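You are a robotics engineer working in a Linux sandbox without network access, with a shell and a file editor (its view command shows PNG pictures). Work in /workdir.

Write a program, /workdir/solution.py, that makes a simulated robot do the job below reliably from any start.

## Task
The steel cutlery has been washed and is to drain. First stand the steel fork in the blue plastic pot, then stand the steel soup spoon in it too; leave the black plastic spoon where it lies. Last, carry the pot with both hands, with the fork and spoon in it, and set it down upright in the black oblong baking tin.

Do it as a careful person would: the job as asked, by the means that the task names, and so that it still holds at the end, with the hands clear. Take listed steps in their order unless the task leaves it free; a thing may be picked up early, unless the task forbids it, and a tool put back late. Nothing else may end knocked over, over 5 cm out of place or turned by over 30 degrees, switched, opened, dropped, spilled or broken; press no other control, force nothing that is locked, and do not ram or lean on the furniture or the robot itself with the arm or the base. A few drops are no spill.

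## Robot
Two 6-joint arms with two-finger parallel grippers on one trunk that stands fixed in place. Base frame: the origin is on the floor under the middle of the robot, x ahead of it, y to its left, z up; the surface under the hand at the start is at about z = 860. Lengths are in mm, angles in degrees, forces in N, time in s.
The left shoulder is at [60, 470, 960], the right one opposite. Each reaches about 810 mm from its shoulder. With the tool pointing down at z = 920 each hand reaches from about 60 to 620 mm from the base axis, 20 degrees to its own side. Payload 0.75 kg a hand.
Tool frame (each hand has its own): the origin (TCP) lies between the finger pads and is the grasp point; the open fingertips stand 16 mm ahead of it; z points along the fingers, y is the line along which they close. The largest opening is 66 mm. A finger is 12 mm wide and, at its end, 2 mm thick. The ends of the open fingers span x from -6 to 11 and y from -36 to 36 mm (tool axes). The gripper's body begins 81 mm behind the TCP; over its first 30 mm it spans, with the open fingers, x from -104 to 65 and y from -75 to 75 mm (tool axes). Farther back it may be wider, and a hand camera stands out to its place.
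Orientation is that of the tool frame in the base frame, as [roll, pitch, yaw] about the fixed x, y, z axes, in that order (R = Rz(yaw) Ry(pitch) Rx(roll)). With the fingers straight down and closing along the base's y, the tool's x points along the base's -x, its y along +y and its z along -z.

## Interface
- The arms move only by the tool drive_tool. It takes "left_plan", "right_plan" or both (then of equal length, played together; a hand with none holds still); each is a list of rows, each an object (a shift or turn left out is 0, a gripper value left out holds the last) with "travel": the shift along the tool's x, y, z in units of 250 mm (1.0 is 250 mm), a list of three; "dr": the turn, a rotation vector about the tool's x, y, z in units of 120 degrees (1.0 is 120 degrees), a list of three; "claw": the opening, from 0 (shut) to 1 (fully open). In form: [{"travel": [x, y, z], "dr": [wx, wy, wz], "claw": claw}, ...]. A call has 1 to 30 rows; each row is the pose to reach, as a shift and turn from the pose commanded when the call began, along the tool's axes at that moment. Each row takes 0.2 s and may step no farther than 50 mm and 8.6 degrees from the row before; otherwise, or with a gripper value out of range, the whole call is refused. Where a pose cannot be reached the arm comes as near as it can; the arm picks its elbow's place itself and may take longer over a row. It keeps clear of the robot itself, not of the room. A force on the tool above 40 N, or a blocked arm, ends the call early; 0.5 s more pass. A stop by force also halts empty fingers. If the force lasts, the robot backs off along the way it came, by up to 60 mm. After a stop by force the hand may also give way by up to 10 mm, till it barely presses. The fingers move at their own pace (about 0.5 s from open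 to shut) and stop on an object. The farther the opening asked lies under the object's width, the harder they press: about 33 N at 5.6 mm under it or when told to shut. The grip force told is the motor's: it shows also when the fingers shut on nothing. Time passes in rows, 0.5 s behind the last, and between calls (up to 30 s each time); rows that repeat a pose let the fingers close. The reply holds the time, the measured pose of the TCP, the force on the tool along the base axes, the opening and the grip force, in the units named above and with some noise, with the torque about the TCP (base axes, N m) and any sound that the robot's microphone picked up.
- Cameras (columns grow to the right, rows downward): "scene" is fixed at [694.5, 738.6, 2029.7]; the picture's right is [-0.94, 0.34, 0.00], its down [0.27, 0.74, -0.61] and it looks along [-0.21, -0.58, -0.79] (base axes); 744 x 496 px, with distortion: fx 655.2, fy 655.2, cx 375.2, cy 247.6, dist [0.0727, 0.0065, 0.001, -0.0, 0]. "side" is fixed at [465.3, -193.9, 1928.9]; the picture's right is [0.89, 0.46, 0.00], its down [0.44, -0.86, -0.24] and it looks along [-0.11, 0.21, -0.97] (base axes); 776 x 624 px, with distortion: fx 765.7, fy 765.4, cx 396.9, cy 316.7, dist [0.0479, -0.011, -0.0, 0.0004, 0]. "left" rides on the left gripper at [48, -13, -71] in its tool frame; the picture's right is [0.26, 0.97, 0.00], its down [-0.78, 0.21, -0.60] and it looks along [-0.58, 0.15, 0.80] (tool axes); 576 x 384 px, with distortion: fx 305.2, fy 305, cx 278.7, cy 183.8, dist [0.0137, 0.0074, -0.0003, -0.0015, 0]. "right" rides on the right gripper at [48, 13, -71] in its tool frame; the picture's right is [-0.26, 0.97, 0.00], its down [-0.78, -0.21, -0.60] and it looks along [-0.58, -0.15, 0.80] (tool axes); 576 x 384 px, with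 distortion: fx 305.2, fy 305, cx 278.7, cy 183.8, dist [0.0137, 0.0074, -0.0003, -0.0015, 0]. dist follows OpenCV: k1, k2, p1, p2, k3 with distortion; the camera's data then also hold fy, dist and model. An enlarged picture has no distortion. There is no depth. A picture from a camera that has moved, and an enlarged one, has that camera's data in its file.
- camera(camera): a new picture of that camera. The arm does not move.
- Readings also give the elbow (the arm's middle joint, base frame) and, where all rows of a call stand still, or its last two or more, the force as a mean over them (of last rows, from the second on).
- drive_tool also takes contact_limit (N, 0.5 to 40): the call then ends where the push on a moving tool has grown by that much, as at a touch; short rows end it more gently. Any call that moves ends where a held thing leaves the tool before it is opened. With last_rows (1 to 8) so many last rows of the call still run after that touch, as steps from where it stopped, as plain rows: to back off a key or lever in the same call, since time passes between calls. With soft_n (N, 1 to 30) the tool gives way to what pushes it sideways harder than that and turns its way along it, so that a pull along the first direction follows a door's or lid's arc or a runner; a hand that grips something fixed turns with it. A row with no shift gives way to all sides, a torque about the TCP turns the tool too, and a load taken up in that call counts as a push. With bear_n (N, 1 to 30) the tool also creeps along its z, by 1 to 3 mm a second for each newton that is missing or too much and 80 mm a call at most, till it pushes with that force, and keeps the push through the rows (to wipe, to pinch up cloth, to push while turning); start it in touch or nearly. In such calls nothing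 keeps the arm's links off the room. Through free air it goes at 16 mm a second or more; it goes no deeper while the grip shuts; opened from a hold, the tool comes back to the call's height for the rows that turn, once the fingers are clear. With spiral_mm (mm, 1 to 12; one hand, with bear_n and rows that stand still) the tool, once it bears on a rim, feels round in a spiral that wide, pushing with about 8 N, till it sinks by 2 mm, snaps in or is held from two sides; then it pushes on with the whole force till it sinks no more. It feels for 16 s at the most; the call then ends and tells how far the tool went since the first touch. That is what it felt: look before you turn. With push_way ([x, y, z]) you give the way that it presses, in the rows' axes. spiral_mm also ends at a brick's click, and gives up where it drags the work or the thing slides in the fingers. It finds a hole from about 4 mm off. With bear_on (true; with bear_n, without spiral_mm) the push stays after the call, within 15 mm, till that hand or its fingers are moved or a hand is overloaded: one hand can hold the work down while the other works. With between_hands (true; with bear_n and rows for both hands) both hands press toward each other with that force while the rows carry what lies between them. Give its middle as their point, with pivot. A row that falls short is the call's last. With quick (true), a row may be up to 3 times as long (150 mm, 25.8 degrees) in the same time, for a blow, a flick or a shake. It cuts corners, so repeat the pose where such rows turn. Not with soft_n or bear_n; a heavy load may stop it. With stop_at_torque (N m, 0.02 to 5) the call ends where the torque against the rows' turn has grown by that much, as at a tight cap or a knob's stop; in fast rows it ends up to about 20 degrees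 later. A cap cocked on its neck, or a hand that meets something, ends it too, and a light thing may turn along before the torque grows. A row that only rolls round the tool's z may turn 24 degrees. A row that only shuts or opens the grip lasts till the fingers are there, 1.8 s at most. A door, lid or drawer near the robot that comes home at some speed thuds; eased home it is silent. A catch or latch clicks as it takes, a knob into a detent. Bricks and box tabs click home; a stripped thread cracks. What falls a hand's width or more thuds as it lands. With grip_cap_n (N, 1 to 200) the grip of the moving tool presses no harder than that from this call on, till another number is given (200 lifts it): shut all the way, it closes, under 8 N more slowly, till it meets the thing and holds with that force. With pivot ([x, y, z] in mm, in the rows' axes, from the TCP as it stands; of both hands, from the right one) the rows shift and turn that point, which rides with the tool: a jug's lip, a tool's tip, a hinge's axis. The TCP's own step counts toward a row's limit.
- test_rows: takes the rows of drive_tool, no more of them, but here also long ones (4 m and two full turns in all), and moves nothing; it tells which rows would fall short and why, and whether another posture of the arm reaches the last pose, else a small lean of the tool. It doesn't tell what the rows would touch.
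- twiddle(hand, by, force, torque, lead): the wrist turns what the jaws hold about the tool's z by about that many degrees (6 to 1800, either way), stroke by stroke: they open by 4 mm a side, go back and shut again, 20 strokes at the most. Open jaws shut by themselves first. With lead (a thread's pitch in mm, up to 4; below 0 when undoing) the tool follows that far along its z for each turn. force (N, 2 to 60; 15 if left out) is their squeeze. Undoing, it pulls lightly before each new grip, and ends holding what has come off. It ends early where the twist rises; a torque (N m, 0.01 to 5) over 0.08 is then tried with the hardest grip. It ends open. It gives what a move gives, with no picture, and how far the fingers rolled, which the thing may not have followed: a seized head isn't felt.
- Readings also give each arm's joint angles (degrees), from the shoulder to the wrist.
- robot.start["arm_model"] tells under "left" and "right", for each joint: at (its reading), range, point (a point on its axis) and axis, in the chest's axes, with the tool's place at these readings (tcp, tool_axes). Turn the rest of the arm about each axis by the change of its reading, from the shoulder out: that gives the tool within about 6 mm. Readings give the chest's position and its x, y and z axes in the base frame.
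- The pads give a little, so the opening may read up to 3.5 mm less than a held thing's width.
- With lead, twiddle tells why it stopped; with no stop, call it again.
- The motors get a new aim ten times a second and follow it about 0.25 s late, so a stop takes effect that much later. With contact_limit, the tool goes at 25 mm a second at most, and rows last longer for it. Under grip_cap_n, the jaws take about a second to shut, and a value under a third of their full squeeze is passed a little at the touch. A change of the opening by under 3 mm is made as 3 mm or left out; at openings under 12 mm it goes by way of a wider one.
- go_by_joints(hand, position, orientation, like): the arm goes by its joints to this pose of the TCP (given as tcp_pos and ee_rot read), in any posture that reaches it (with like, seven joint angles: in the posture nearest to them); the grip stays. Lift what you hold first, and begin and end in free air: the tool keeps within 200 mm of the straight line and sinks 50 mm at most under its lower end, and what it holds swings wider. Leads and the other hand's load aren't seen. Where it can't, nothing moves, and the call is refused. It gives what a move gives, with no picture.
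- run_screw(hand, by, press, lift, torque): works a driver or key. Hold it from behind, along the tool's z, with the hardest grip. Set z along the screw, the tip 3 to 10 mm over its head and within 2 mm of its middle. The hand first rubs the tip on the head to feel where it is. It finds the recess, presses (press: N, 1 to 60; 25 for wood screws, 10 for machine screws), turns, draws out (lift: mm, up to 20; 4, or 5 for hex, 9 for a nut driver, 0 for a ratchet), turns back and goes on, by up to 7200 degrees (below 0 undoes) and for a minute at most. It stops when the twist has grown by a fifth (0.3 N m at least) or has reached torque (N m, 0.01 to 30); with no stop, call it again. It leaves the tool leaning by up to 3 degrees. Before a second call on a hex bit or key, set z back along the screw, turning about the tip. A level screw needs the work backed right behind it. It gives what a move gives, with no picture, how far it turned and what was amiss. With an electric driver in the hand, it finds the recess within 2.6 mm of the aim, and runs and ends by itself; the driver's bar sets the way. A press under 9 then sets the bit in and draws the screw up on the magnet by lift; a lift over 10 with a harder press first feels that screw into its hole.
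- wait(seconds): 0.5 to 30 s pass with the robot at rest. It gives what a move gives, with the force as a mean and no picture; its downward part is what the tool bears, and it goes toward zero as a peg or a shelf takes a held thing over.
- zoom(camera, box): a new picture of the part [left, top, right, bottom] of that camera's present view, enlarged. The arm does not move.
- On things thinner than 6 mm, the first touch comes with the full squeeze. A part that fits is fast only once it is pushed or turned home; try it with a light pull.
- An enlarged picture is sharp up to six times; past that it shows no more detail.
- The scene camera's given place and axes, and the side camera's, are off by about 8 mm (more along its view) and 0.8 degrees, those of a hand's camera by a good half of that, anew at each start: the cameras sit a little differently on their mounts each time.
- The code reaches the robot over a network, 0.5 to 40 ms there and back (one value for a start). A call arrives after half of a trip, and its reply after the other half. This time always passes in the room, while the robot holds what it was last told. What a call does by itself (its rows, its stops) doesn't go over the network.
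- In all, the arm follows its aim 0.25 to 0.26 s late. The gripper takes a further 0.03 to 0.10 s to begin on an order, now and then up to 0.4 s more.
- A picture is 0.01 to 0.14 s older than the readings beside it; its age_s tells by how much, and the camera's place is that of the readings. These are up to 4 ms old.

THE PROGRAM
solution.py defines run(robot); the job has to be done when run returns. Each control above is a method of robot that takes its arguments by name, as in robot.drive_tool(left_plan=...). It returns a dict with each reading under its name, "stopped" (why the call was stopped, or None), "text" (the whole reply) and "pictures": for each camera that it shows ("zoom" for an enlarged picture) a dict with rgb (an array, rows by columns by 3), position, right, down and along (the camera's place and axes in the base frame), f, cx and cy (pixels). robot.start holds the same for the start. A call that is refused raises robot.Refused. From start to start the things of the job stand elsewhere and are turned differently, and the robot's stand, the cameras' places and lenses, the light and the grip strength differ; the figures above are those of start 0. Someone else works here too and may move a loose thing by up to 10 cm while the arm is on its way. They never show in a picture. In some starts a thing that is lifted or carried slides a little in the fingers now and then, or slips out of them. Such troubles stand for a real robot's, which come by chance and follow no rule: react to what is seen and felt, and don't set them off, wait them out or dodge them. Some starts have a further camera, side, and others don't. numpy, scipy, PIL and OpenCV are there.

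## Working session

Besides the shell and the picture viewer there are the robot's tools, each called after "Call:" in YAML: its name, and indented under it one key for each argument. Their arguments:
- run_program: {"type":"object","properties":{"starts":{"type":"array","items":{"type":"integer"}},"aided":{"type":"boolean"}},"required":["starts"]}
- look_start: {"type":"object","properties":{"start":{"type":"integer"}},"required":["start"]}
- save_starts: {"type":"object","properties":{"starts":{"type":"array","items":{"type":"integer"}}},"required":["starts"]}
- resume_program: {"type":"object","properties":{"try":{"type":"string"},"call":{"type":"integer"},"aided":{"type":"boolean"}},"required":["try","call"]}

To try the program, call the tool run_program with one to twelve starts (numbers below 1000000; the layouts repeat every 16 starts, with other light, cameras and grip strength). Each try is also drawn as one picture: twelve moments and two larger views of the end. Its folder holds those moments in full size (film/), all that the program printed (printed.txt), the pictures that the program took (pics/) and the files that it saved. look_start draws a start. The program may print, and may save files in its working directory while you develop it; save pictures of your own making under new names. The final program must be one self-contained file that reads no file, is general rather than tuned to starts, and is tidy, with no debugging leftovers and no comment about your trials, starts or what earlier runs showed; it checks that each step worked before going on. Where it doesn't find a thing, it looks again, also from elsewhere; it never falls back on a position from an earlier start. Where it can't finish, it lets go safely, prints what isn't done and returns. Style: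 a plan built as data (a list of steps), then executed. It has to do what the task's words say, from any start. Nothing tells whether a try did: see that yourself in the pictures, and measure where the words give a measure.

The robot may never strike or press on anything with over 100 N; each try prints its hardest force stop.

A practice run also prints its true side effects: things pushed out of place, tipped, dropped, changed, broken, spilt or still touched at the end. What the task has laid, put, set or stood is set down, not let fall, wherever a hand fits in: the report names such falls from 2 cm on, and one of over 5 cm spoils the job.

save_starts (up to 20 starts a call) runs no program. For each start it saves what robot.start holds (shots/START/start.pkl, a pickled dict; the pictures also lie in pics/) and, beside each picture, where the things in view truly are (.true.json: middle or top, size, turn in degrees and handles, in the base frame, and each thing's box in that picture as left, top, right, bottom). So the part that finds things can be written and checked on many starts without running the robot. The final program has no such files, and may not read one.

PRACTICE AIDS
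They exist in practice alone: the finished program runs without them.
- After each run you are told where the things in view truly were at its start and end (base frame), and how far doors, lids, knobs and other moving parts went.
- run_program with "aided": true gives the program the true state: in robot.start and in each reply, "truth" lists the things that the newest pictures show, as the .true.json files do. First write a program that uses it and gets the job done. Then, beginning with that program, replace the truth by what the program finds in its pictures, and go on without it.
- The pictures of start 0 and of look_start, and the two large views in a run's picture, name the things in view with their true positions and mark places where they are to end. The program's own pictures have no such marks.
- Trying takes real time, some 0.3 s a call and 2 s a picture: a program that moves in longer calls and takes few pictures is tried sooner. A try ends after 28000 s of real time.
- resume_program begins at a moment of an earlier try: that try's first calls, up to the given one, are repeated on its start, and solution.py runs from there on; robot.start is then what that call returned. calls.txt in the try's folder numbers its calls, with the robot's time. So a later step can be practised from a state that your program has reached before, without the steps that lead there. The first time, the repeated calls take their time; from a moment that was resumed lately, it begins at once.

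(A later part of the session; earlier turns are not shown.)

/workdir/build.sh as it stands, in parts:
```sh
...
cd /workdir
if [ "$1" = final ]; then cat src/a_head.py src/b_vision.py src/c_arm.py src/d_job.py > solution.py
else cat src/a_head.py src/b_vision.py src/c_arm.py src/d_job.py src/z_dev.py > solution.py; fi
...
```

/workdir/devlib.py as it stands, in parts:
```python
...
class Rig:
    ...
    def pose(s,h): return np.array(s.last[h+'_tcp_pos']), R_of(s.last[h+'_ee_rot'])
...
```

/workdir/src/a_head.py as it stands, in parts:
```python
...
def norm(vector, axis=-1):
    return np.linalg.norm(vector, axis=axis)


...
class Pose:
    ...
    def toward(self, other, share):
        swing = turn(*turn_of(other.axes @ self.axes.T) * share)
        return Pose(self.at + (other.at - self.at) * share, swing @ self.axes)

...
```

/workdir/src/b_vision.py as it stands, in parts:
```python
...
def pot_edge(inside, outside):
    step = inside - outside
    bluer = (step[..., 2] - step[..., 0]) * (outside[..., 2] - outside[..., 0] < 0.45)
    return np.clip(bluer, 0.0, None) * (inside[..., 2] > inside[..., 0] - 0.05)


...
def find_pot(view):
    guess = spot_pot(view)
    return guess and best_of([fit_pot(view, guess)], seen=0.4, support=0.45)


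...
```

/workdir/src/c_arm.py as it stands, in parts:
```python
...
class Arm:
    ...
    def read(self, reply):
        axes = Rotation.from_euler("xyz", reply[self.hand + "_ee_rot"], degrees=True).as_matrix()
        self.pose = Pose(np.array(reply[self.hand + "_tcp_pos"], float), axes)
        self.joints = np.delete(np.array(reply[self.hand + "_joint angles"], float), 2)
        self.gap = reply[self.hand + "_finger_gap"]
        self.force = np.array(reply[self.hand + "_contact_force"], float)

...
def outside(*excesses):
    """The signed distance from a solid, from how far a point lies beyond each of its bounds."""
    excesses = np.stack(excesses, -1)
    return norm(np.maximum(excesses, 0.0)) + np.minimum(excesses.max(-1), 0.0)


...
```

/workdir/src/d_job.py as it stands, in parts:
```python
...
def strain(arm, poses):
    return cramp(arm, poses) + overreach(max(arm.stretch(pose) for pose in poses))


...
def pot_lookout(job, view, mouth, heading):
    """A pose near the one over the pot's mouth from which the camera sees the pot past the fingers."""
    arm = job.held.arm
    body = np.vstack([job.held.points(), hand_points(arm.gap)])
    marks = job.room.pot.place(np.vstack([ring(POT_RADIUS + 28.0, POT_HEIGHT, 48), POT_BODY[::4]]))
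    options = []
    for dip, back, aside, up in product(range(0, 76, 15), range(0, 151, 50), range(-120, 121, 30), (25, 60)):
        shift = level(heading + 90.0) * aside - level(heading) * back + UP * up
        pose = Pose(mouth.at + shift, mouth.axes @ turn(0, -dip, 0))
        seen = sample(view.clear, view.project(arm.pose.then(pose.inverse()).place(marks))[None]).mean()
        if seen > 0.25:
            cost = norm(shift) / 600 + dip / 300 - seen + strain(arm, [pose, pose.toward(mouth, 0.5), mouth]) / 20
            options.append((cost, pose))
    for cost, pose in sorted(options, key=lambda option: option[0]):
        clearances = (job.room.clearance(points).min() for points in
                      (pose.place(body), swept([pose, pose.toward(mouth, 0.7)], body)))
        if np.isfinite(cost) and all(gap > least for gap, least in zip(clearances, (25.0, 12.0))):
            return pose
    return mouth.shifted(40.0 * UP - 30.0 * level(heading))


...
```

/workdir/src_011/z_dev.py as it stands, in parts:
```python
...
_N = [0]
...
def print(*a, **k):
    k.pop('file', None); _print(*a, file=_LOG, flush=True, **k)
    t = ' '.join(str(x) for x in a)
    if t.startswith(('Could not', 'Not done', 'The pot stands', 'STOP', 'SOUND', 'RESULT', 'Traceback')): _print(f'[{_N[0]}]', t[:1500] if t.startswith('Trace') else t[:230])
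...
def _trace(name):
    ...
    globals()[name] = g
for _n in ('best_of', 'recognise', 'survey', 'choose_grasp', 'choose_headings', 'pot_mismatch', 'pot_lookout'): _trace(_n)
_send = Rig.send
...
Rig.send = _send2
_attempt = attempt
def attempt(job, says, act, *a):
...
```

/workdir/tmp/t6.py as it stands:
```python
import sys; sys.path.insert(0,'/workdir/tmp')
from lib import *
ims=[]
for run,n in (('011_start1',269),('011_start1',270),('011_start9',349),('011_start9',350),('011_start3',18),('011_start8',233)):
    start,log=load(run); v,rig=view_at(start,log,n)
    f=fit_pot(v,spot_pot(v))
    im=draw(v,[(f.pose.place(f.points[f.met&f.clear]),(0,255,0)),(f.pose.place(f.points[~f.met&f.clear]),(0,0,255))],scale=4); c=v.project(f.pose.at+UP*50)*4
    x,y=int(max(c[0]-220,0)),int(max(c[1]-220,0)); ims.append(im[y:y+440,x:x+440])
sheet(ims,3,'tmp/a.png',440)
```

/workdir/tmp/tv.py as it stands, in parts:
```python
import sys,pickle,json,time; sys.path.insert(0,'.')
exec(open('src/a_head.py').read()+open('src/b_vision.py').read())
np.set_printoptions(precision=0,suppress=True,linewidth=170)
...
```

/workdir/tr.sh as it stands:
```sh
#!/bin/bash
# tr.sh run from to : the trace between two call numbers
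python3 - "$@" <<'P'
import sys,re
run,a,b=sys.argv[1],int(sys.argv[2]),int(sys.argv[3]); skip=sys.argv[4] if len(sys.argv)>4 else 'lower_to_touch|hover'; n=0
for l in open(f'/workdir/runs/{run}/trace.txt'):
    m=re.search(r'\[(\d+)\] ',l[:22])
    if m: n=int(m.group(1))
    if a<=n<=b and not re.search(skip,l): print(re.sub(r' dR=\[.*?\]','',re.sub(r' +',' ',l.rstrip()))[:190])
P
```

View /workdir/tmp/a.png

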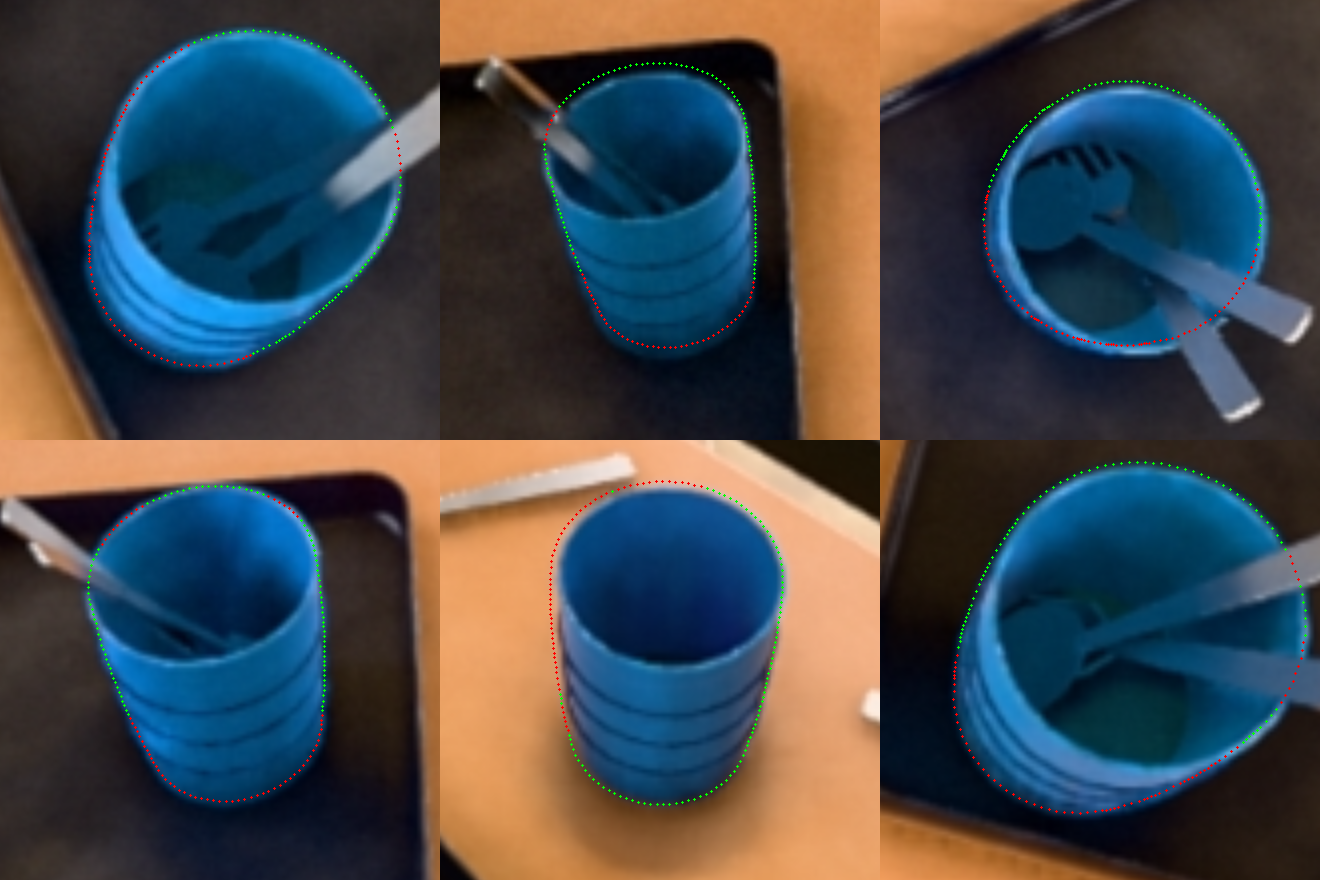

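```bash
cd /workdir && python3 - <<'EOF'
p='src/b_vision.py'; s=open(p).read()
s=s.replace('''    return np.clip(bluer, 0.0, None) * (inside[..., 2] > inside[..., 0] - 0.05)
''','''    brighter = step[..., 2] * (outside[..., 2] < 4.35) * (inside[..., 2] - inside[..., 0] > 0.7)
    return np.maximum(bluer, brighter).clip(0.0) * (inside[..., 2] > inside[..., 0] - 0.05)
''')
open(p,'w').write(s)
p='src/d_job.py'; s=open(p).read()
s=s.replace('''            cost = norm(shift) / 600 + dip / 300 - seen + strain(arm, [pose, pose.toward(mouth, 0.5), mouth]) / 20
            options.append((cost, pose))''','''            cost = norm(shift) / 600 + dip / 300 + strain(arm, [pose, pose.toward(mouth, 0.5), mouth]) / 20
            options.append((cost - min(seen, 0.65), pose))''')
open(p,'w').write(s)
EOF
python3 tmp/t6.py; python3 tmp/ts.py 011_start{1,8,9} | grep "x5"; python3 tmp/tc.py 011_start7 011_start1 011_start8 011_start9 | cut -c1-220; python3 tmp/tp.py | grep -o "^[0-9]* \|L\[[^]]*\] dip[0-9]* seen[0-9.]*" | tr '\n' ' '
```

```text
start1 269 side pot [ -1.7 -10. ] 1.00/0.96 x563 tin [ -4.3 -11.9] -0 1.00/0.99 0.6s
start1 270 scene pot [13.2 -2.3] 1.00/0.96 x563 tin [8.9 7.2] -1 1.00/0.94 0.6s
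start8 232 scene pot [ 2.6 -4.6] 1.00/1.00 x558 tin [ 2.9 -4.3] -0 0.75/1.00 0.4s
start8 233 side pot [-2.9  5.9] 1.00/0.93 x558 tin [-4.8  5.3] -0 1.00/0.96 0.6s
start9 349 side pot [-5.2 -1.2] 1.00/0.88 x560 tin [-5.5 -1.2] -1 1.00/1.00 0.6s
start9 350 scene pot [-2.3 -2.4] 1.00/1.00 x560 tin [-2.6 -1.4] -1 0.93/0.97 0.6s
011_start7 158 l 0.39/0.83 raw up [1.8 3.1] corr [0. 0.] tips in pot [-37.1  -0.4  85.1] truth [369.0, 42.0, 918.0] 0 fit centre [363.2  30.7 922.1] 0.03s
011_start7 159 r 0.40/0.77 raw up [-7.6  1.1] corr [-0.  0.] tips in pot [-34.3   0.8  81.1] truth [369.0, 42.0, 918.0] 0 fit centre [360.4  44.8 908. ] 0.04s
011_start7 167 l 0.39/0.81 raw up [ 2.3 -0.8] corr [ 0.5 -3.8] tips in pot [-37.    0.1  84.6] truth [367.0, 43.0, 972.0] 4 fit centre [361.2  32.2 973.6] 0.03s
011_start7 168 r 0.41/0.80 raw up [-7.1 -2.3] corr [ 0.4 -3.4] tips in pot [-35.3   1.5  80.8] truth [367.0, 43.0, 972.0] 4 fit centre [363.2  46.4 965.4] 0.04s
011_start7 179 l 0.36/0.93 raw up [  2.  -12.3] corr [ -0.5 -14.7] tips in pot [-34.1   0.1  85.1] truth [577.0, 98.0, 973.0] 16 fit centre [571.   87.7 969. ] 0.03s
011_start7 180 r 0.46/0.76 raw up [ -7.6 -13.5] corr [ -0.8 -16.4] tips in pot [-39.1   1.5  78.7] truth [578.0, 98.0, 973.0] 16 fit centre [575.6 105.  976.1] 0.04s
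011_start1 209 l 0.42/0.82 raw up [2.5 0.2] corr [0. 0.] tips in pot [-33.8   0.7  79.3] truth [385.0, 100.0, 919.0] 3 fit centre [387.3 106.4 918.8] 0.04s
011_start1 210 r 0.42/0.78 raw up [-2.3  0.2] corr [-0.  0.] tips in pot [-34.7   0.3  78.4] truth [385.0, 100.0, 919.0] 3 fit centre [372.3 107.5 912.4] 0.03s
011_start1 218 l 0.41/0.85 raw up [2.8 0.7] corr [0.3 0.5] tips in pot [-35.3   1.7  85.2] truth [383.0, 100.0, 966.0] 2 fit centre [386.2 104.6 967.7] 0.03s
011_start1 219 r 0.40/0.86 raw up [-2.2  0.7] corr [0.1 0.5] tips in pot [-35.4   0.7  84.7] truth [383.0, 100.0, 966.0] 2 fit centre [373.8 107.3 960.7] 0.03s
011_start1 228 l 0.41/0.88 raw up [3.6 2.6] corr [1.1 3.1] tips in pot [-35.4   1.   86.9] truth [565.0, 71.0, 960.0] 2 fit centre [569.4  70.7 967.3] 0.04s
011_start1 229 r 0.39/0.79 raw up [-1.2  4.2] corr [1.  3.3] tips in pot [-37.8   0.   90. ] truth [565.0, 71.0, 960.0] 2 fit centre [559.4  80.6 954.6] 0.03s
011_start8 196 l 0.43/0.84 raw up [-1.7  3.3] corr [-0.  0.] tips in pot [-35.5  -1.3  81.3] truth [393.0, 49.0, 971.0] 2 fit centre [391.5  50.1 971.8] 0.04s
011_start8 197 r 0.41/0.94 raw up [ 3.6 -2.8] corr [ 0. -0.] tips in pot [-34.3  -0.6  85.6] truth [393.0, 49.0, 971.0] 2 fit centre [402.8  48.3 982.3] 0.04s
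011_start8 205 l 0.43/0.81 raw up [-1.2  3.9] corr [-0.4  0.3] tips in pot [-36.   -1.8  81.3] truth [549.0, 95.0, 970.0] 3 fit centre [549.9  91.8 971.3] 0.04s
011_start8 206 r 0.41/0.83 raw up [ 2.8 -3.8] corr [ 0.1 -0.2] tips in pot [-34.7  -0.8  86.2] truth [549.0, 95.0, 970.0] 3 fit centre [556.6  92.7 983.6] 0.04s
011_start9 311 l 0.40/0.75 raw up [-0.7 -2.8] corr [-0. -0.] tips in pot [-36.6   0.7  82.7] truth [393.0, 103.0, 973.0] 2 fit centre [392.4  97.8 972.7] 0.03s
011_start9 312 r 0.39/0.81 raw up [-1.6 -4.5] corr [-0. -0.] tips in pot [-35.2   1.4  82.9] truth [393.0, 103.0, 973.0] 2 fit centre [402.1 100.  978.8] 0.03s
011_start9 321 l 0.40/0.80 raw up [0.3 0.3] corr [1.7 2.9] tips in pot [-35.3  -0.   83.5] truth [561.0, 61.0, 973.0] 2 fit centre [560.1  55.7 972.9] 0.03s
011_start9 322 r 0.41/0.74 raw up [-2.3 -3.8] corr [0.4 0.2] tips in pot [-36.9   1.5  82.7] truth [561.0, 61.0, 973.0] 2 fit centre [570.2  57.4 980.4] 0.04s
0  L[ 0. 30. 25.] dip0 seen0.30 L[-150.  120.   25.] dip15 seen0.61 1  L[-100.  120.   25.] dip45 seen0.83 L[-100.  120.   25.] dip30 seen0.76 2  L[-100.  120.   25.] dip45 seen0.60 L[-150.   90.   25.] dip30 seen0.71 3  L[-150.  120.   25.] dip45 seen0.72 L[ -50. -120.   25.] dip60 seen0.65 4  L[-0. 60. 60.] dip0 seen0.37 L[-100. -120.   25.] dip30 seen0.63 5  L[-50.  30.  25.] dip15 seen0.62 L[-150.  120.   25.] dip15 seen0.68 6  L[-100.  120.   25.] dip45 seen0.84 L[-150.   90.   25.] dip15 seen0.67 7  L[-100.  120.   25.] dip30 seen0.71 L[-150. -120.   25.] dip30 seen0.57 8  L[-100.  120.   25.] dip45 seen0.84 L[-150.   90.   25.] dip15 seen0.70 9  L[-50. 120.  25.] dip45 seen0.65 L[-150.   90.   25.] dip30 seen0.65 10  L[-150.  -60.   25.] dip15 seen0.69 L[-150.   60.   25.] dip30 seen0.69 11  L[-100.  120.   25.] dip30 seen0.70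 L[-150. -120.   25.] dip30 seen0.64 12  L[-100.  -60.   25.] dip30 seen0.73 L[-100.  -90.   25.] dip15 seen0.62 13  L[-100.  120.   25.] dip30 seen0.71 L[-150. -120.   25.] dip30 seen0.64 14  L[ 0. 30. 25.] dip0 seen0.30 L[-150. -120.   25.] dip30 seen0.67 15  L[-150.  120.   25.] dip45 seen0.68 L[-150. -120.   25.] dip15 seen0.64 
```

```bash
cd /workdir && sed -i 's|cost = norm(shift) / 600 + dip / 300 + strain|cost = norm(shift) / 800 + dip / 400 + strain|; s|min(seen, 0.65)|min(seen, 0.7)|' src/d_job.py && sed -i 's|seen=0.4, support=0.45)|seen=0.4, support=0.55)|' src/b_vision.py && python3 - <<'EOF'
p='/workdir/src/z_dev.py'; s=open(p).read()
s=s.replace("'pot_mismatch', 'pot_lookout'): _trace(_n)","'pot_mismatch', 'pot_lookout', 'pot_by_rim', 'choose_spot_x'[:0] or 'pot_near'): _trace(_n)")
s=s.replace("'choose_spot_x'[:0] or 'pot_near'","'find_pot'")
s=s.replace("_attempt = attempt","""_steady = steady_pot
def steady_pot(job):
    c = job.carry; before = {a: p.at.copy() for a, p in c.aims.items()}
    _steady(job)
    print(f"   [{_N[0]}] steady meant={c.pot.at} h{c.pot.heading:.0f} trims", [(p.at - before[a]) @ c.pot.axes.T for a, p in c.aims.items()])
_attempt = attempt""")
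open(p,'w').write(s)
EOF
./build.sh && python3 -m pyflakes solution.py 2>/dev/null | head; awk 'length>120{print FILENAME": "FNR": "length}' src/[a-d]*.py
```

```text
1644 solution.py
src/b_vision.py: 306: 121
src/b_vision.py: 348: 121
```

Call:
run_program:
  starts: [3,4,5,7]
  aided: true

```text
start 3: the program ran to its end; ended at 907 s after 589 calls; force stops 0; side effects: cutlery pot tipped; salad spoon tipped; salad spoon was pushed out of place; cutlery pot is still touched; salad spoon is still touched; fork is still touched; picture: runs/012_start3/film.png
truly, at the start (base frame, mm): fork middle [309.0, 127.0, 863.0], turned 104.0 degrees; cutlery pot middle [302.0, -37.0, 918.0], turned -100.0 degrees; soup spoon middle [366.0, -187.0, 863.0], turned -35.0 degrees; pie tin middle [646.0, -33.0, 877.0], turned 78.0 degrees; salad spoon middle [380.0, 300.0, 863.0], turned -90.0 degrees
truly, at the end (base frame, mm): fork middle [121.0, 21.0, 846.0], turned -10.0 degrees; cutlery pot middle [163.0, 11.0, 875.0], turned -87.0 degrees; soup spoon middle [116.0, 2.0, 850.0], turned -9.0 degrees; pie tin middle [646.0, -33.0, 877.0], turned 78.0 degrees; salad spoon middle [116.0, 7.0, 842.0], turned 9.0 degrees
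truly, parts that move: utensil drawer slides from 0 (shut) to 351 (open) mm: 0 at the start, 0 to 0 on the way, 0 at the end
[108] STOP time: 142.6 | left_tcp_pos: [120.0, 331.8, 1074.9] | left_ee_rot: [180.0, -0.1, 113.1] | left_contact_force: [-1.6, -0.9, 0.2] | left_wrist_torque: [0.25, 0.06, 0.04] | left_finger_gap: 66.0 | left_gripper_force: 0.1 | left_j
[108] Could not pick up the spoon: stopped in row 7 (right hand): the held thing left the tool; the commanded pose is now the measured one.
[109] Could not stand the spoon in the pot: the spoon is not in the hand.
[182] Could not stand the spoon in the pot: the spoon lies beside the pot.
[300] Could not set the pot down in the tin: the pot is no longer between the hands.
[310] Could not see the pot stand in the tin: it stands elsewhere.
[354] Could not set the pot down in the tin: the pot is no longer between the hands.
[364] Could not see the pot stand in the tin: it stands elsewhere.
[400] Could not set the pot down in the tin: the pot is no longer between the hands.
[410] Could not see the pot stand in the tin: it stands elsewhere.
[446] Could not set the pot down in the tin: the pot is no longer between the hands.
[456] Could not see the pot stand in the tin: it stands elsewhere.
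[493] Could not set the pot down in the tin: the pot is no longer between the hands.
[523] Could not see the pot stand in the tin: cannot find the pot.
[545] Could not see the pot stand in the tin: cannot find the pot.
[567] Could not see the pot stand in the tin: cannot find the pot.
[589] Could not see the pot stand in the tin: cannot find the pot.
[589] Not done: see the pot stand in the tin.

start 4: the program ran to its end; ended at 359 s after 299 calls; force stops 0; side effects: none; picture: runs/012_start4/film.png
truly, at the start (base frame, mm): fork middle [304.0, 112.0, 863.0], turned -4.0 degrees; cutlery pot middle [356.0, 0.0, 918.0], turned -90.0 degrees; soup spoon middle [311.0, -199.0, 863.0], turned -2.0 degrees; pie tin middle [554.0, -65.0, 877.0], turned -95.0 degrees; salad spoon middle [326.0, 300.0, 863.0], turned -90.0 degrees
truly, at the end (base frame, mm): fork middle [541.0, -47.0, 945.0], turned 148.0 degrees; cutlery pot middle [521.0, -41.0, 922.0], turned -104.0 degrees; soup spoon middle [534.0, -58.0, 947.0], turned 161.0 degrees; pie tin middle [554.0, -65.0, 877.0], turned -95.0 degrees; salad spoon middle [326.0, 300.0, 863.0], turned -90.0 degrees; mug middle [377.0, 607.0, 905.0], turned -100.0 degrees
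truly, parts that move: utensil drawer slides from 0 (shut) to 351 (open) mm: 0 at the start, 0 to 0 on the way, 0 at the end; cutlery drawer slides from 0 (shut) to 351 (open) mm: 0 at the start, 0 to 0 on the way, 0 at the end
[179] STOP time: 226.3 | left_tcp_pos: [351.1, 57.0, 1025.5] | left_ee_rot: [179.0, 64.8, 109.0] | left_contact_force: [0.2, -2.1, 0.7] | left_wrist_torque: [0.12, -0.08, 0.26] | left_finger_gap: 61.9 | left_gripper_force: 0.1 | left_jo
[179] Could not set the pot down in the tin: stopped in row 4 (right hand): the held thing left the tool; the commanded pose is now the measured one.
[184] Could not set the pot down in the tin: the pot is no longer between the hands.
[194] Could not see the pot stand in the tin: it stands elsewhere.
[287] STOP time: 333.5 | left_tcp_pos: [522.4, 12.6, 960.5] | left_ee_rot: [179.0, 64.5, 98.9] | left_contact_force: [-1.4, 2.1, -1.0] | left_wrist_torque: [-0.01, -0.1, 0.22] | left_finger_gap: 61.9 | left_gripper_force: 0.3 | left_joi
[289] Could not set the pot down in the tin: stopped in row 2 (right hand): the held thing left the tool; the commanded pose is now the measured one.
[299] The pot stands in the tin with the fork and the spoon in it.

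start 5: the program ran to its end; ended at 285 s after 257 calls; force stops 0; side effects: none; picture: runs/012_start5/film.png
truly, at the start (base frame, mm): fork middle [364.0, 225.0, 863.0], turned -12.0 degrees; cutlery pot middle [265.0, 132.0, 918.0], turned -4.0 degrees; soup spoon middle [309.0, -162.0, 863.0], turned 174.0 degrees; pie tin middle [571.0, 24.0, 877.0], turned -86.0 degrees; salad spoon middle [324.0, 400.0, 863.0], turned -90.0 degrees
truly, at the end (base frame, mm): fork middle [577.0, 39.0, 946.0], turned 161.0 degrees; cutlery pot middle [555.0, 37.0, 922.0], turned -13.0 degrees; soup spoon middle [570.0, 49.0, 945.0], turned -151.0 degrees; pie tin middle [571.0, 24.0, 877.0], turned -86.0 degrees; salad spoon middle [324.0, 400.0, 863.0], turned -90.0 degrees
truly, parts that move: cutlery drawer slides from 0 (shut) to 351 (open) mm: 0 at the start, 0 to 0 on the way, 0 at the end; utensil drawer slides from 0 (shut) to 351 (open) mm: 0 at the start, 0 to 0 on the way, 0 at the end
[166] STOP time: 209.6 | left_tcp_pos: [245.9, 169.8, 961.3] | left_ee_rot: [-179.2, 64.8, 110.9] | left_contact_force: [0.9, 0.3, -0.1] | left_mean force: [5.87, 1.09, -3.02] | left_wrist_torque: [-0.3, -0.01, -0.1] | left_finger_gap: 
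[166] Could not take the pot in both hands: stopped in row 7 (left hand): the held thing left the tool; the commanded pose is now the measured one.
[257] The pot stands in the tin with the fork and the spoon in it.

start 7: the program ran to its end; ended at 812 s after 535 calls; force stops 0; side effects: none; picture: runs/012_start7/film.png
truly, at the start (base frame, mm): fork middle [281.0, 168.0, 863.0], turned -171.0 degrees; cutlery pot middle [353.0, 50.0, 918.0], turned -90.0 degrees; soup spoon middle [319.0, -172.0, 863.0], turned -15.0 degrees; pie tin middle [596.0, 170.0, 877.0], turned -67.0 degrees; salad spoon middle [323.0, 350.0, 863.0], turned -90.0 degrees
truly, at the end (base frame, mm): fork middle [360.0, 90.0, 941.0], turned 169.0 degrees; cutlery pot middle [339.0, 88.0, 918.0], turned -83.0 degrees; soup spoon middle [357.0, 77.0, 943.0], turned -178.0 degrees; pie tin middle [596.0, 170.0, 877.0], turned -67.0 degrees; salad spoon middle [323.0, 350.0, 863.0], turned -90.0 degrees
truly, parts that move: utensil drawer slides from 0 (shut) to 351 (open) mm: 0 at the start, 0 to 0 on the way, 0 at the end; cutlery drawer slides from 0 (shut) to 351 (open) mm: 0 at the start, 0 to 0 on the way, 0 at the end; towel drawer slides from 0 (shut) to 351 (open) mm: 0 at the start, 0 to 0 on the way, 0 at the end
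[113] Could not stand the spoon in the pot: the pot is not under the hand.
[192] Could not set the pot down in the tin: the pot is no longer between the hands.
[202] Could not see the pot stand in the tin: it stands elsewhere.
[240] Could not set the pot down in the tin: the pot is no longer between the hands.
[250] Could not see the pot stand in the tin: it stands elsewhere.
[290] Could not set the pot down in the tin: the pot is no longer between the hands.
[300] Could not see the pot stand in the tin: it stands elsewhere.
[338] Could not set the pot down in the tin: the pot is no longer between the hands.
[348] Could not see the pot stand in the tin: it stands elsewhere.
[384] Could not set the pot down in the tin: the pot is no longer between the hands.
[394] Could not see the pot stand in the tin: it stands elsewhere.
[431] Could not set the pot down in the tin: the pot is no longer between the hands.
[441] Could not see the pot stand in the tin: it stands elsewhere.
[478] Could not set the pot down in the tin: the pot is no longer between the hands.
[488] Could not see the pot stand in the tin: it stands elsewhere.
[525] Could not set the pot down in the tin: the pot is no longer between the hands.
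[535] Could not see the pot stand in the tin: it stands elsewhere.
[535] Not done: take the pot in both hands; set the pot down in the tin; see the pot stand in the tin.
```

```bash
cd /workdir && ./tr.sh 012_start7 176 194 'hover' | cut -c1-200; echo; ./tr.sh 012_start4 154 186 'hover' | cut -c1-200
```

```text
 [176] best_of pot_in_cradle 0.42/0.85 0.42/0.85 [] -> <[352.7 51.6 850.2] h80 t8.3>
 [176] best_of find_tin 1.00/1.00 1.00/0.60 1.00/1.00 1.00/0.50 1.00/0.44 1.00/0.42 0.97/0.40 1.00/0.19 1.00/0.42 1.00/0.25 1.00/0.42 0.97/0.39 1.00/0.42 1.00/0.21 1.00/0.26 [] -> <[600.5 17
 [176] best_of find_tin 1.00/1.00 1.00/0.41 1.00/0.94 1.00/0.99 1.00/0.97 1.00/0.44 1.00/0.28 1.00/0.42 1.00/0.39 1.00/0.44 1.00/0.41 1.00/0.40 1.00/0.18 1.00/0.41 1.00/0.22 [] -> <[586.1 16
[177] t=238.6 move<take_pot l n=5 p=[333.6 87.1 955.7] d=[ 0.8 2.6 -1.6] F=[-8.8, 12.4, 1.3] gap=66.0 g=0.1
[177] t=238.6 move<take_pot r n=5 p=[333.9 6.8 940. ] d=[ 2.9 -1.7 -0.9] F=[-8.1, -15.1, 3.0] gap=66.0 g=0.0
[178] t=239.7 move<take_pot l n=3 p=[334.1 86.8 956.6] d=[ 2. 0.8 -0.7] F=[8.8, -4.5, -5.1] gap=66.0 g=0.1
[178] t=239.7 move<take_pot r n=3 p=[333.7 6.8 940.8] d=[ 1.9 -0.2 -0.1] F=[6.1, 7.0, -5.1] gap=66.0 g=0.0
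[179] t=240.9 move<take_pot l n=3 p=[333.1 86.6 957.3] d=[ 1. 0.3 -0. ] F=[8.5, -4.6, -4.4] gap=66.0 g=0.2
[179] t=240.9 move<take_pot r n=3 p=[332.9 6.4 940.2] d=[ 1.2 -0.2 -0.7] F=[9.0, 6.1, -6.9] gap=66.0 g=0.1
[180] t=242.0 move<take_pot l n=3 p=[332.9 86.6 957.4] d=[0.9 0.1 0.1] F=[7.2, -3.2, -4.9] gap=66.0 g=0.1
[180] t=242.0 move<take_pot r n=3 p=[332.7 6.4 940.3] d=[ 0.9 -0.1 -0.6] F=[8.0, 5.8, -6.7] gap=66.0 g=0.0
[181] t=244.2 grip<take_pot l n=7 p=[333.4 87.3 957.7] d=[1.4 0.8 0.4] F=[5.5, -2.4, -4.5] gap=62.6 g=2.0
[181] t=244.2 grip<take_pot r n=7 p=[333.4 5.4 940.5] d=[ 1.6 -1.1 -0.4] F=[6.9, 3.8, -4.7] gap=62.6 g=1.7
== set the pot down in the tin
[182] t=245.5 move<shift_pot<carry_pot l n=4 p=[333. 88.1 967.3] d=[ 1. 1.5 -0. ] F=[0.7, 6.4, -9.9] gap=62.6 g=1.7
[182] t=245.5 move<shift_pot<carry_pot r n=4 p=[333.2 5.2 947.4] d=[ 1.4 -1.2 -3.5] F=[3.4, -4.7, -10.7] gap=62.6 g=2.0
 TRUTH [183] fork ([377.0, 55.0, 944.0], 165.0, 58) [861.0, 1026.0]
 TRUTH [183] cutlery pot ([355.0, 51.0, 919.0], -85.0, 2) [859.0, 979.0]
 TRUTH [183] soup spoon ([374.0, 41.0, 945.0], -178.0, 60) [860.0, 1030.0]
 [183] best_of pot_in_cradle 0.36/0.84 0.36/0.86 [] -> <[346.1 39.4 864.1] h-70 t2.4>
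 [184] best_of pot_in_cradle 0.38/0.73 0.38/0.75 [] -> <[354.9 53.5 851.8] h80 t7.5>
 [184] steady meant=[358.8 50.5 870. ] h0 trims [array([-1.1, 1.1, 3.7]), array([-0.8, -0.8, 5.1])]
[185] t=247.7 move<shift_pot<carry_pot l n=5 p=[331.4 88.8 980.6] d=[ 0.5 1.1 -0.4] F=[-1.1, 8.1, -9.3] gap=62.6 g=2.3
[185] t=247.7 move<shift_pot<carry_pot r n=5 p=[332.7 4.2 959. ] d=[ 1.7 -1.4 -6.9] F=[2.3, -6.4, -13.2] gap=62.6 g=2.5
 TRUTH [186] fork ([375.0, 56.0, 945.0], 163.0, 58) [862.0, 1027.0]
 TRUTH [186] cutlery pot ([353.0, 52.0, 920.0], -85.0, 4) [859.0, 982.0]
 TRUTH [186] soup spoon ([373.0, 42.0, 946.0], 179.0, 60) [860.0, 1031.0]
 [186] best_of pot_in_cradle 0.40/0.44 0.31/0.98 [] -> <[342.2 44. 864.3] h-70 t3.5>
 TRUTH [187] fork ([375.0, 57.0, 945.0], 162.0, 59) [863.0, 1028.0]
 TRUTH [187] cutlery pot ([353.0, 53.0, 921.0], -85.0, 5) [859.0, 982.0]
 TRUTH [187] soup spoon ([373.0, 42.0, 946.0], 178.0, 61) [860.0, 1032.0]
 [187] best_of pot_in_cradle 0.39/0.35 0.35/0.88 [] -> <[355. 56.6 853.7] h80 t7.3>
 [187] steady meant=[358.8 50.5 880. ] h0 trims [array([-1. , 0.8, 7. ]), array([-0.2, -1. , 7. ])]
[188] t=250.1 move<shift_pot<carry_pot l n=6 p=[327.6 86.8 998.8] d=[-2.3 -1.7 0.8] F=[1.6, 1.6, -9.3] gap=61.9 g=0.1
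[188] t=250.1 move<shift_pot<carry_pot r n=6 p=[327.4 7.6 981.1] d=[-3.4 3. -1.8] F=[1.2, 0.0, -10.0] gap=61.9 g=0.1
 TRUTH [189] fork ([372.0, 57.0, 941.0], 169.0, 58) [859.0, 1024.0]
 TRUTH [189] cutlery pot ([351.0, 54.0, 918.0], -82.0, 0) [860.0, 975.0]
 TRUTH [189] soup spoon ([370.0, 45.0, 944.0], -174.0, 60) [859.0, 1029.0]
 [189] best_of pot_in_cradle 0.33/0.36 0.31/0.42 [] -> None
 [190] best_of pot_in_cradle 0.38/0.34 0.36/0.40 [] -> None
[191] t=252.7 grip<back_away<let_go_of_pot l n=7 p=[330.9 89. 999.5] d=[1. 0.5 1.5] F=[1.4, -5.2, -5.1] gap=66.0 g=0.0
[191] t=252.7 grip<back_away<let_go_of_pot r n=7 p=[331.1 5. 981.7] d=[ 0.3 0.4 -1.2] F=[2.4, 1.8, -8.6] gap=66.0 g=0.0
[192] t=254.8 move<back_away<let_go_of_pot l n=8 p=[ 315.9 131.4 1007.3] d=[1.6 0.7 1.3] F=[8.3, -11.6, -2.2] gap=66.0 g=0.0
[192] t=254.8 move<back_away<let_go_of_pot r n=8 p=[322.7 -38.6 988.6] d=[-0.3 1.1 -2.3] F=[10.3, 13.0, -4.3] gap=66.0 g=0.1
Could not set the pot down in the tin: the pot is no longer between the hands.
== see the pot stand in the tin
[193] t=256.5 move<rise<park l n=5 p=[ 314.1 132.2 1058.1] d=[-0.2 1.5 -1.9] F=[1.3, 0.9, -8.2] gap=66.0 g=0.0
[194] t=263.1 travel<park<survey l n=30 p=[ 110.2 233.9 1061.6] d=[ -9.8 -96.1 -13.4] F=[0.6, -0.3, -9.6] gap=66.0 g=0.1

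 [154] best_of pot_near 0.54/0.79 0.53/0.81 0.54/0.79 [] -> <[370.9 7.8 862.5] h0 t2.1>
 [155] best_of pot_near 0.54/0.89 0.54/0.90 0.54/0.90 [] -> <[356.5 5.8 859. ] h-0 t3.4>
[156] t=206.9 move<settle<take_pot l n=5 p=[350.6 60.8 955.9] d=[ 1.3 0.6 -0.1] F=[-7.2, 9.7, 1.0] gap=65.9 g=0.1
[156] t=206.9 move<settle<take_pot r n=5 p=[352. -52.6 951.9] d=[-0.3 -0.9 -0.5] F=[-9.3, -10.5, 1.9] gap=65.9 g=0.0
 [157] best_of pot_in_cradle 0.42/0.91 0.39/0.44 [] -> <[369.4 7.5 862.9] h-70 t2.3>
 [158] best_of pot_in_cradle 0.44/0.86 0.44/0.87 [] -> <[356.8 4.8 859.3] h90 t3.7>
 [158] best_of find_tin 0.87/0.99 0.89/0.82 0.85/0.39 0.85/0.44 0.87/1.00 0.96/0.46 1.00/0.39 0.97/0.00 1.00/0.40 0.89/0.81 1.00/0.37 1.00/0.31 1.00/0.00 1.00/0.00 1.00/0.40 [] -> <[548.3 -6
 [158] best_of find_tin 0.95/0.99 0.95/0.96 0.95/0.93 1.00/0.54 1.00/0.48 1.00/0.31 1.00/0.55 1.00/0.54 1.00/0.38 1.00/0.37 0.90/0.66 0.88/0.24 0.88/0.27 0.90/0.66 0.89/0.67 [] -> <[557.5 -5
[159] t=209.8 move<take_pot l n=5 p=[351.7 53.6 954.1] d=[-0.3 0.9 -1.9] F=[-9.6, 10.6, 1.7] gap=65.9 g=0.8
[159] t=209.8 move<take_pot r n=5 p=[353.9 -46.1 951.6] d=[ 1.6 -2.4 -0.8] F=[-10.3, -13.2, 2.8] gap=65.9 g=0.1
[160] t=211.0 move<take_pot l n=3 p=[351.2 53.3 954.5] d=[-0.2 -0.6 -1.5] F=[9.2, -7.3, -5.0] gap=65.9 g=0.9
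[160] t=211.0 move<take_pot r n=3 p=[353.6 -46.1 951.4] d=[ 0.6 -1.2 -1. ] F=[-6.2, -5.7, -0.4] gap=65.9 g=0.0
[161] t=212.1 move<take_pot l n=3 p=[350.7 53.4 955.3] d=[-0.4 -0.7 -0.7] F=[8.1, -5.2, -5.7] gap=65.9 g=1.7
[161] t=212.1 move<take_pot r n=3 p=[353.5 -45.8 951.6] d=[ 0.3 -0.7 -0.8] F=[-4.6, -10.5, 0.8] gap=65.9 g=0.1
[162] t=213.3 move<take_pot l n=3 p=[350.6 53.5 955.4] d=[-0.3 -0.6 -0.6] F=[8.6, -4.1, -5.8] gap=65.9 g=1.1
[162] t=213.3 move<take_pot r n=3 p=[353.6 -45.6 951.5] d=[ 0.1 -0.5 -0.9] F=[-7.9, -14.1, 2.5] gap=65.9 g=0.1
[163] t=215.4 grip<take_pot l n=7 p=[351.3 55. 954.7] d=[ 0.4 0.9 -1.3] F=[5.3, -0.6, -6.3] gap=63.0 g=2.9
[163] t=215.4 grip<take_pot r n=7 p=[354.9 -46. 951.2] d=[ 1.4 -0.9 -1.2] F=[-10.0, -15.6, 1.9] gap=63.4 g=7.4
== set the pot down in the tin
[164] t=216.7 move<shift_pot<carry_pot l n=4 p=[351.1 54.4 962. ] d=[ 0.4 0.3 -4. ] F=[1.0, 6.8, -9.8] gap=62.6 g=2.3
[164] t=216.7 move<shift_pot<carry_pot r n=4 p=[354.3 -46.5 958.5] d=[ 0.7 -1.4 -3.9] F=[0.5, -9.4, -10.0] gap=63.4 g=6.9
 TRUTH [165] fork ([379.0, -1.0, 947.0], 163.0, 58) [865.0, 1030.0]
 TRUTH [165] cutlery pot ([358.0, -1.0, 924.0], -91.0, 2) [865.0, 983.0]
 TRUTH [165] soup spoon ([374.0, -7.0, 950.0], -177.0, 62) [864.0, 1037.0]
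 [165] best_of pot_in_cradle 0.38/0.80 0.34/0.42 [] -> <[371. 5.1 870.5] h-70 t3.4>
 TRUTH [166] soup spoon ([374.0, -7.0, 951.0], -177.0, 62) [864.0, 1037.0]
 [166] best_of pot_in_cradle 0.41/0.91 0.36/0.43 [] -> <[358.4 2.9 866. ] h90 t2.6>
 [166] steady meant=[351.3 1.7 870. ] h0 trims [array([-1.2, 0.8, 1.8]), array([-1. , -0.5, 1. ])]
[167] t=218.5 move<shift_pot<carry_pot l n=4 p=[350. 54.8 974.3] d=[ 0.5 -0.1 -3.5] F=[0.9, 6.5, -10.8] gap=62.6 g=1.7
[167] t=218.5 move<shift_pot<carry_pot r n=4 p=[353. -46.4 969.4] d=[ 0.4 -0.9 -4. ] F=[0.5, -6.7, -10.1] gap=63.4 g=6.5
 TRUTH [168] fork ([377.0, -1.0, 957.0], 166.0, 57) [875.0, 1040.0]
 TRUTH [168] cutlery pot ([356.0, -2.0, 934.0], -91.0, 4) [873.0, 995.0]
 TRUTH [168] soup spoon ([372.0, -7.0, 960.0], -174.0, 61) [875.0, 1046.0]
 [168] best_of pot_in_cradle 0.38/0.82 0.38/0.87 [] -> <[369.6 1.8 881.2] h-70 t5.1>
 TRUTH [169] cutlery pot ([356.0, -2.0, 934.0], -91.0, 3) [873.0, 995.0]
 TRUTH [169] soup spoon ([372.0, -7.0, 961.0], -174.0, 61) [875.0, 1046.0]
 [169] best_of pot_in_cradle 0.40/0.84 0.39/0.89 [] -> <[356.7 -0.2 875.6] h90 t2.2>
 [169] steady meant=[351.3 1.7 880. ] h0 trims [array([-0.4, 0.5, 2.5]), array([-0.5, -0. , 0.3])]
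[170] t=220.2 move<shift_pot<carry_pot l n=5 p=[349.1 55.2 986.3] d=[-0. -0.2 -4. ] F=[1.5, 6.6, -10.6] gap=62.6 g=2.3
[170] t=220.2 move<shift_pot<carry_pot r n=5 p=[351.7 -46.4 979.2] d=[-0.5 -0.9 -4.5] F=[0.9, -6.2, -10.4] gap=63.4 g=6.2
 TRUTH [171] fork ([376.0, -1.0, 967.0], 166.0, 57) [885.0, 1049.0]
 TRUTH [171] cutlery pot ([355.0, -1.0, 944.0], -91.0, 3) [883.0, 1004.0]
 TRUTH [171] soup spoon ([371.0, -7.0, 970.0], -174.0, 61) [884.0, 1056.0]
 [171] best_of pot_in_cradle 0.37/0.85 0.37/0.88 [] -> <[368. 1.6 891.9] h-70 t5.1>
 TRUTH [172] soup spoon ([371.0, -7.0, 970.0], -175.0, 61) [885.0, 1056.0]
 [172] best_of pot_in_cradle 0.40/0.91 0.38/0.45 [] -> <[355.6 0.5 885.5] h90 t2.1>
 [172] steady meant=[351.3 1.7 890. ] h0 trims [array([0.3, 0.5, 2.3]), array([-0. , 0. , 0.2])]
[173] t=222.2 move<shift_pot<carry_pot l n=5 p=[ 348.1 55.5 1000.6] d=[-1.3 -0.4 -2. ] F=[-0.1, 5.6, -9.7] gap=62.6 g=1.8
[173] t=222.2 move<shift_pot<carry_pot r n=5 p=[350.9 -46.1 989.5] d=[-1.2 -0.6 -4.3] F=[0.2, -4.5, -9.5] gap=63.4 g=6.2
 TRUTH [174] fork ([375.0, -1.0, 977.0], 166.0, 57) [895.0, 1060.0]
 TRUTH [174] cutlery pot ([354.0, -1.0, 954.0], -91.0, 3) [893.0, 1015.0]
 TRUTH [174] soup spoon ([370.0, -6.0, 981.0], -174.0, 61) [895.0, 1066.0]
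 [174] best_of pot_in_cradle 0.36/0.90 0.36/0.90 [] -> <[367.5 1.3 903.3] h-70 t5.0>
 [175] best_of pot_in_cradle 0.41/0.89 0.33/0.48 [] -> <[354.8 0.9 896.1] h90 t2.1>
 [175] steady meant=[351.3 1.7 900. ] h0 trims [array([0.6, 0.3, 1.7]), array([ 0.6, 0.2, -0.3])]
[176] t=223.7 move<shift_pot<carry_pot l n=4 p=[ 349. 55.5 1011.3] d=[-1. -0.7 -3. ] F=[0.1, 4.1, -7.8] gap=62.6 g=2.4
[176] t=223.7 move<shift_pot<carry_pot r n=4 p=[351.9 -45.7 998.9] d=[-0.9 -0.4 -4.6] F=[-0.1, -3.7, -11.3] gap=63.4 g=5.7
 TRUTH [177] fork ([376.0, 0.0, 987.0], 165.0, 57) [905.0, 1069.0]
 TRUTH [177] cutlery pot ([355.0, 0.0, 964.0], -91.0, 3) [903.0, 1024.0]
 TRUTH [177] soup spoon ([371.0, -6.0, 990.0], -175.0, 61) [904.0, 1076.0]
 [177] best_of pot_in_cradle 0.36/0.91 0.36/0.89 [] -> <[368.4 2.2 913.7] h-70 t4.5>
 TRUTH [178] soup spoon ([371.0, -6.0, 990.0], -176.0, 61) [904.0, 1076.0]
 [178] best_of pot_in_cradle 0.40/0.88 0.37/0.42 [] -> <[355.8 2.9 905.9] h90 t2.2>
 [178] steady meant=[351.3 1.7 910. ] h0 trims [array([ 0.1, -0.1, 1.4]), array([ 0.2, 0.2, -0.2])]
STOP time: 226.3 | left_tcp_pos: [351.1, 57.0, 1025.5] | left_ee_rot: [179.0, 64.8, 109.0] | left_contact_force: [0.2, -2.1, 0.7] | left_wrist_torque: [0.12, -0.08, 0.26] | left_finger_gap: 
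[179] t=226.3 move<shift_pot<carry_pot l n=4 p=[ 351.1 57. 1025.5] d=[-0.1 -0.3 0.7] F=[0.2, -2.1, 0.7] gap=61.9 g=0.1
[179] t=226.3 move<shift_pot<carry_pot r n=4 p=[ 355.1 -48.1 1008.3] d=[-0.5 -0.2 0.2] F=[-2.7, -2.5, -0.3] gap=61.9 g=0.1
Could not set the pot down in the tin: stopped in row 4 (right hand): the held thing left the tool; the commanded pose is now the measured one.
== set the pot down in the tin
[180] t=227.4 move<shift_pot<carry_pot l n=3 p=[ 346.7 53.6 1031.1] d=[-3.4 -2.5 5.4] F=[5.8, -6.5, -4.5] gap=61.9 g=0.1
[180] t=227.4 move<shift_pot<carry_pot r n=3 p=[ 346.1 -40.3 1023.1] d=[-6.8 4.9 9.7] F=[10.4, 7.9, -2.3] gap=61.9 g=0.1
 TRUTH [181] fork ([377.0, -17.0, 941.0], 154.0, 58) [859.0, 1024.0]
 TRUTH [181] cutlery pot ([357.0, -14.0, 918.0], -98.0, 0) [860.0, 975.0]
 TRUTH [181] soup spoon ([372.0, -29.0, 943.0], 167.0, 61) [858.0, 1029.0]
 [181] best_of pot_in_cradle 0.38/0.00 0.29/0.26 [] -> None
 [182] best_of pot_in_cradle 0.39/0.00 0.34/0.00 [] -> None
[183] t=229.6 grip<back_away<let_go_of_pot l n=7 p=[ 348.9 55.2 1033.5] d=[-1.2 -0.9 7.8] F=[8.2, -9.1, -1.8] gap=65.9 g=0.1
[183] t=229.6 grip<back_away<let_go_of_pot r n=7 p=[ 350.5 -43.6 1023.7] d=[-2.4 1.6 10.3] F=[3.1, 5.1, -3.9] gap=65.9 g=0.0
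[184] t=231.7 move<back_away<let_go_of_pot l n=8 p=[ 335.3 98. 1041.5] d=[ 0.6 -0.4 7.8] F=[9.1, -10.6, -2.0] gap=65.9 g=0.0
[184] t=231.7 move<back_away<let_go_of_pot r n=8 p=[ 353. -89.4 1030.3] d=[0.1 0.8 8.9] F=[11.5, 9.9, -2.4] gap=65.9 g=0.2
Could not set the pot down in the tin: the pot is no longer between the hands.
== see the pot stand in the tin
[185] t=233.1 move<rise<park l n=4 p=[ 335.1 98.8 1067.1] d=[0.4 0.4 7.1] F=[0.2, -3.1, -7.4] gap=65.9 g=0.0
[186] t=239.6 travel<park<survey l n=30 p=[ 114.7 222.8 1073.1] d=[ -5.3 -107.2 -1.9] F=[4.4, -6.3, 0.2] gap=65.9 g=0.1
```

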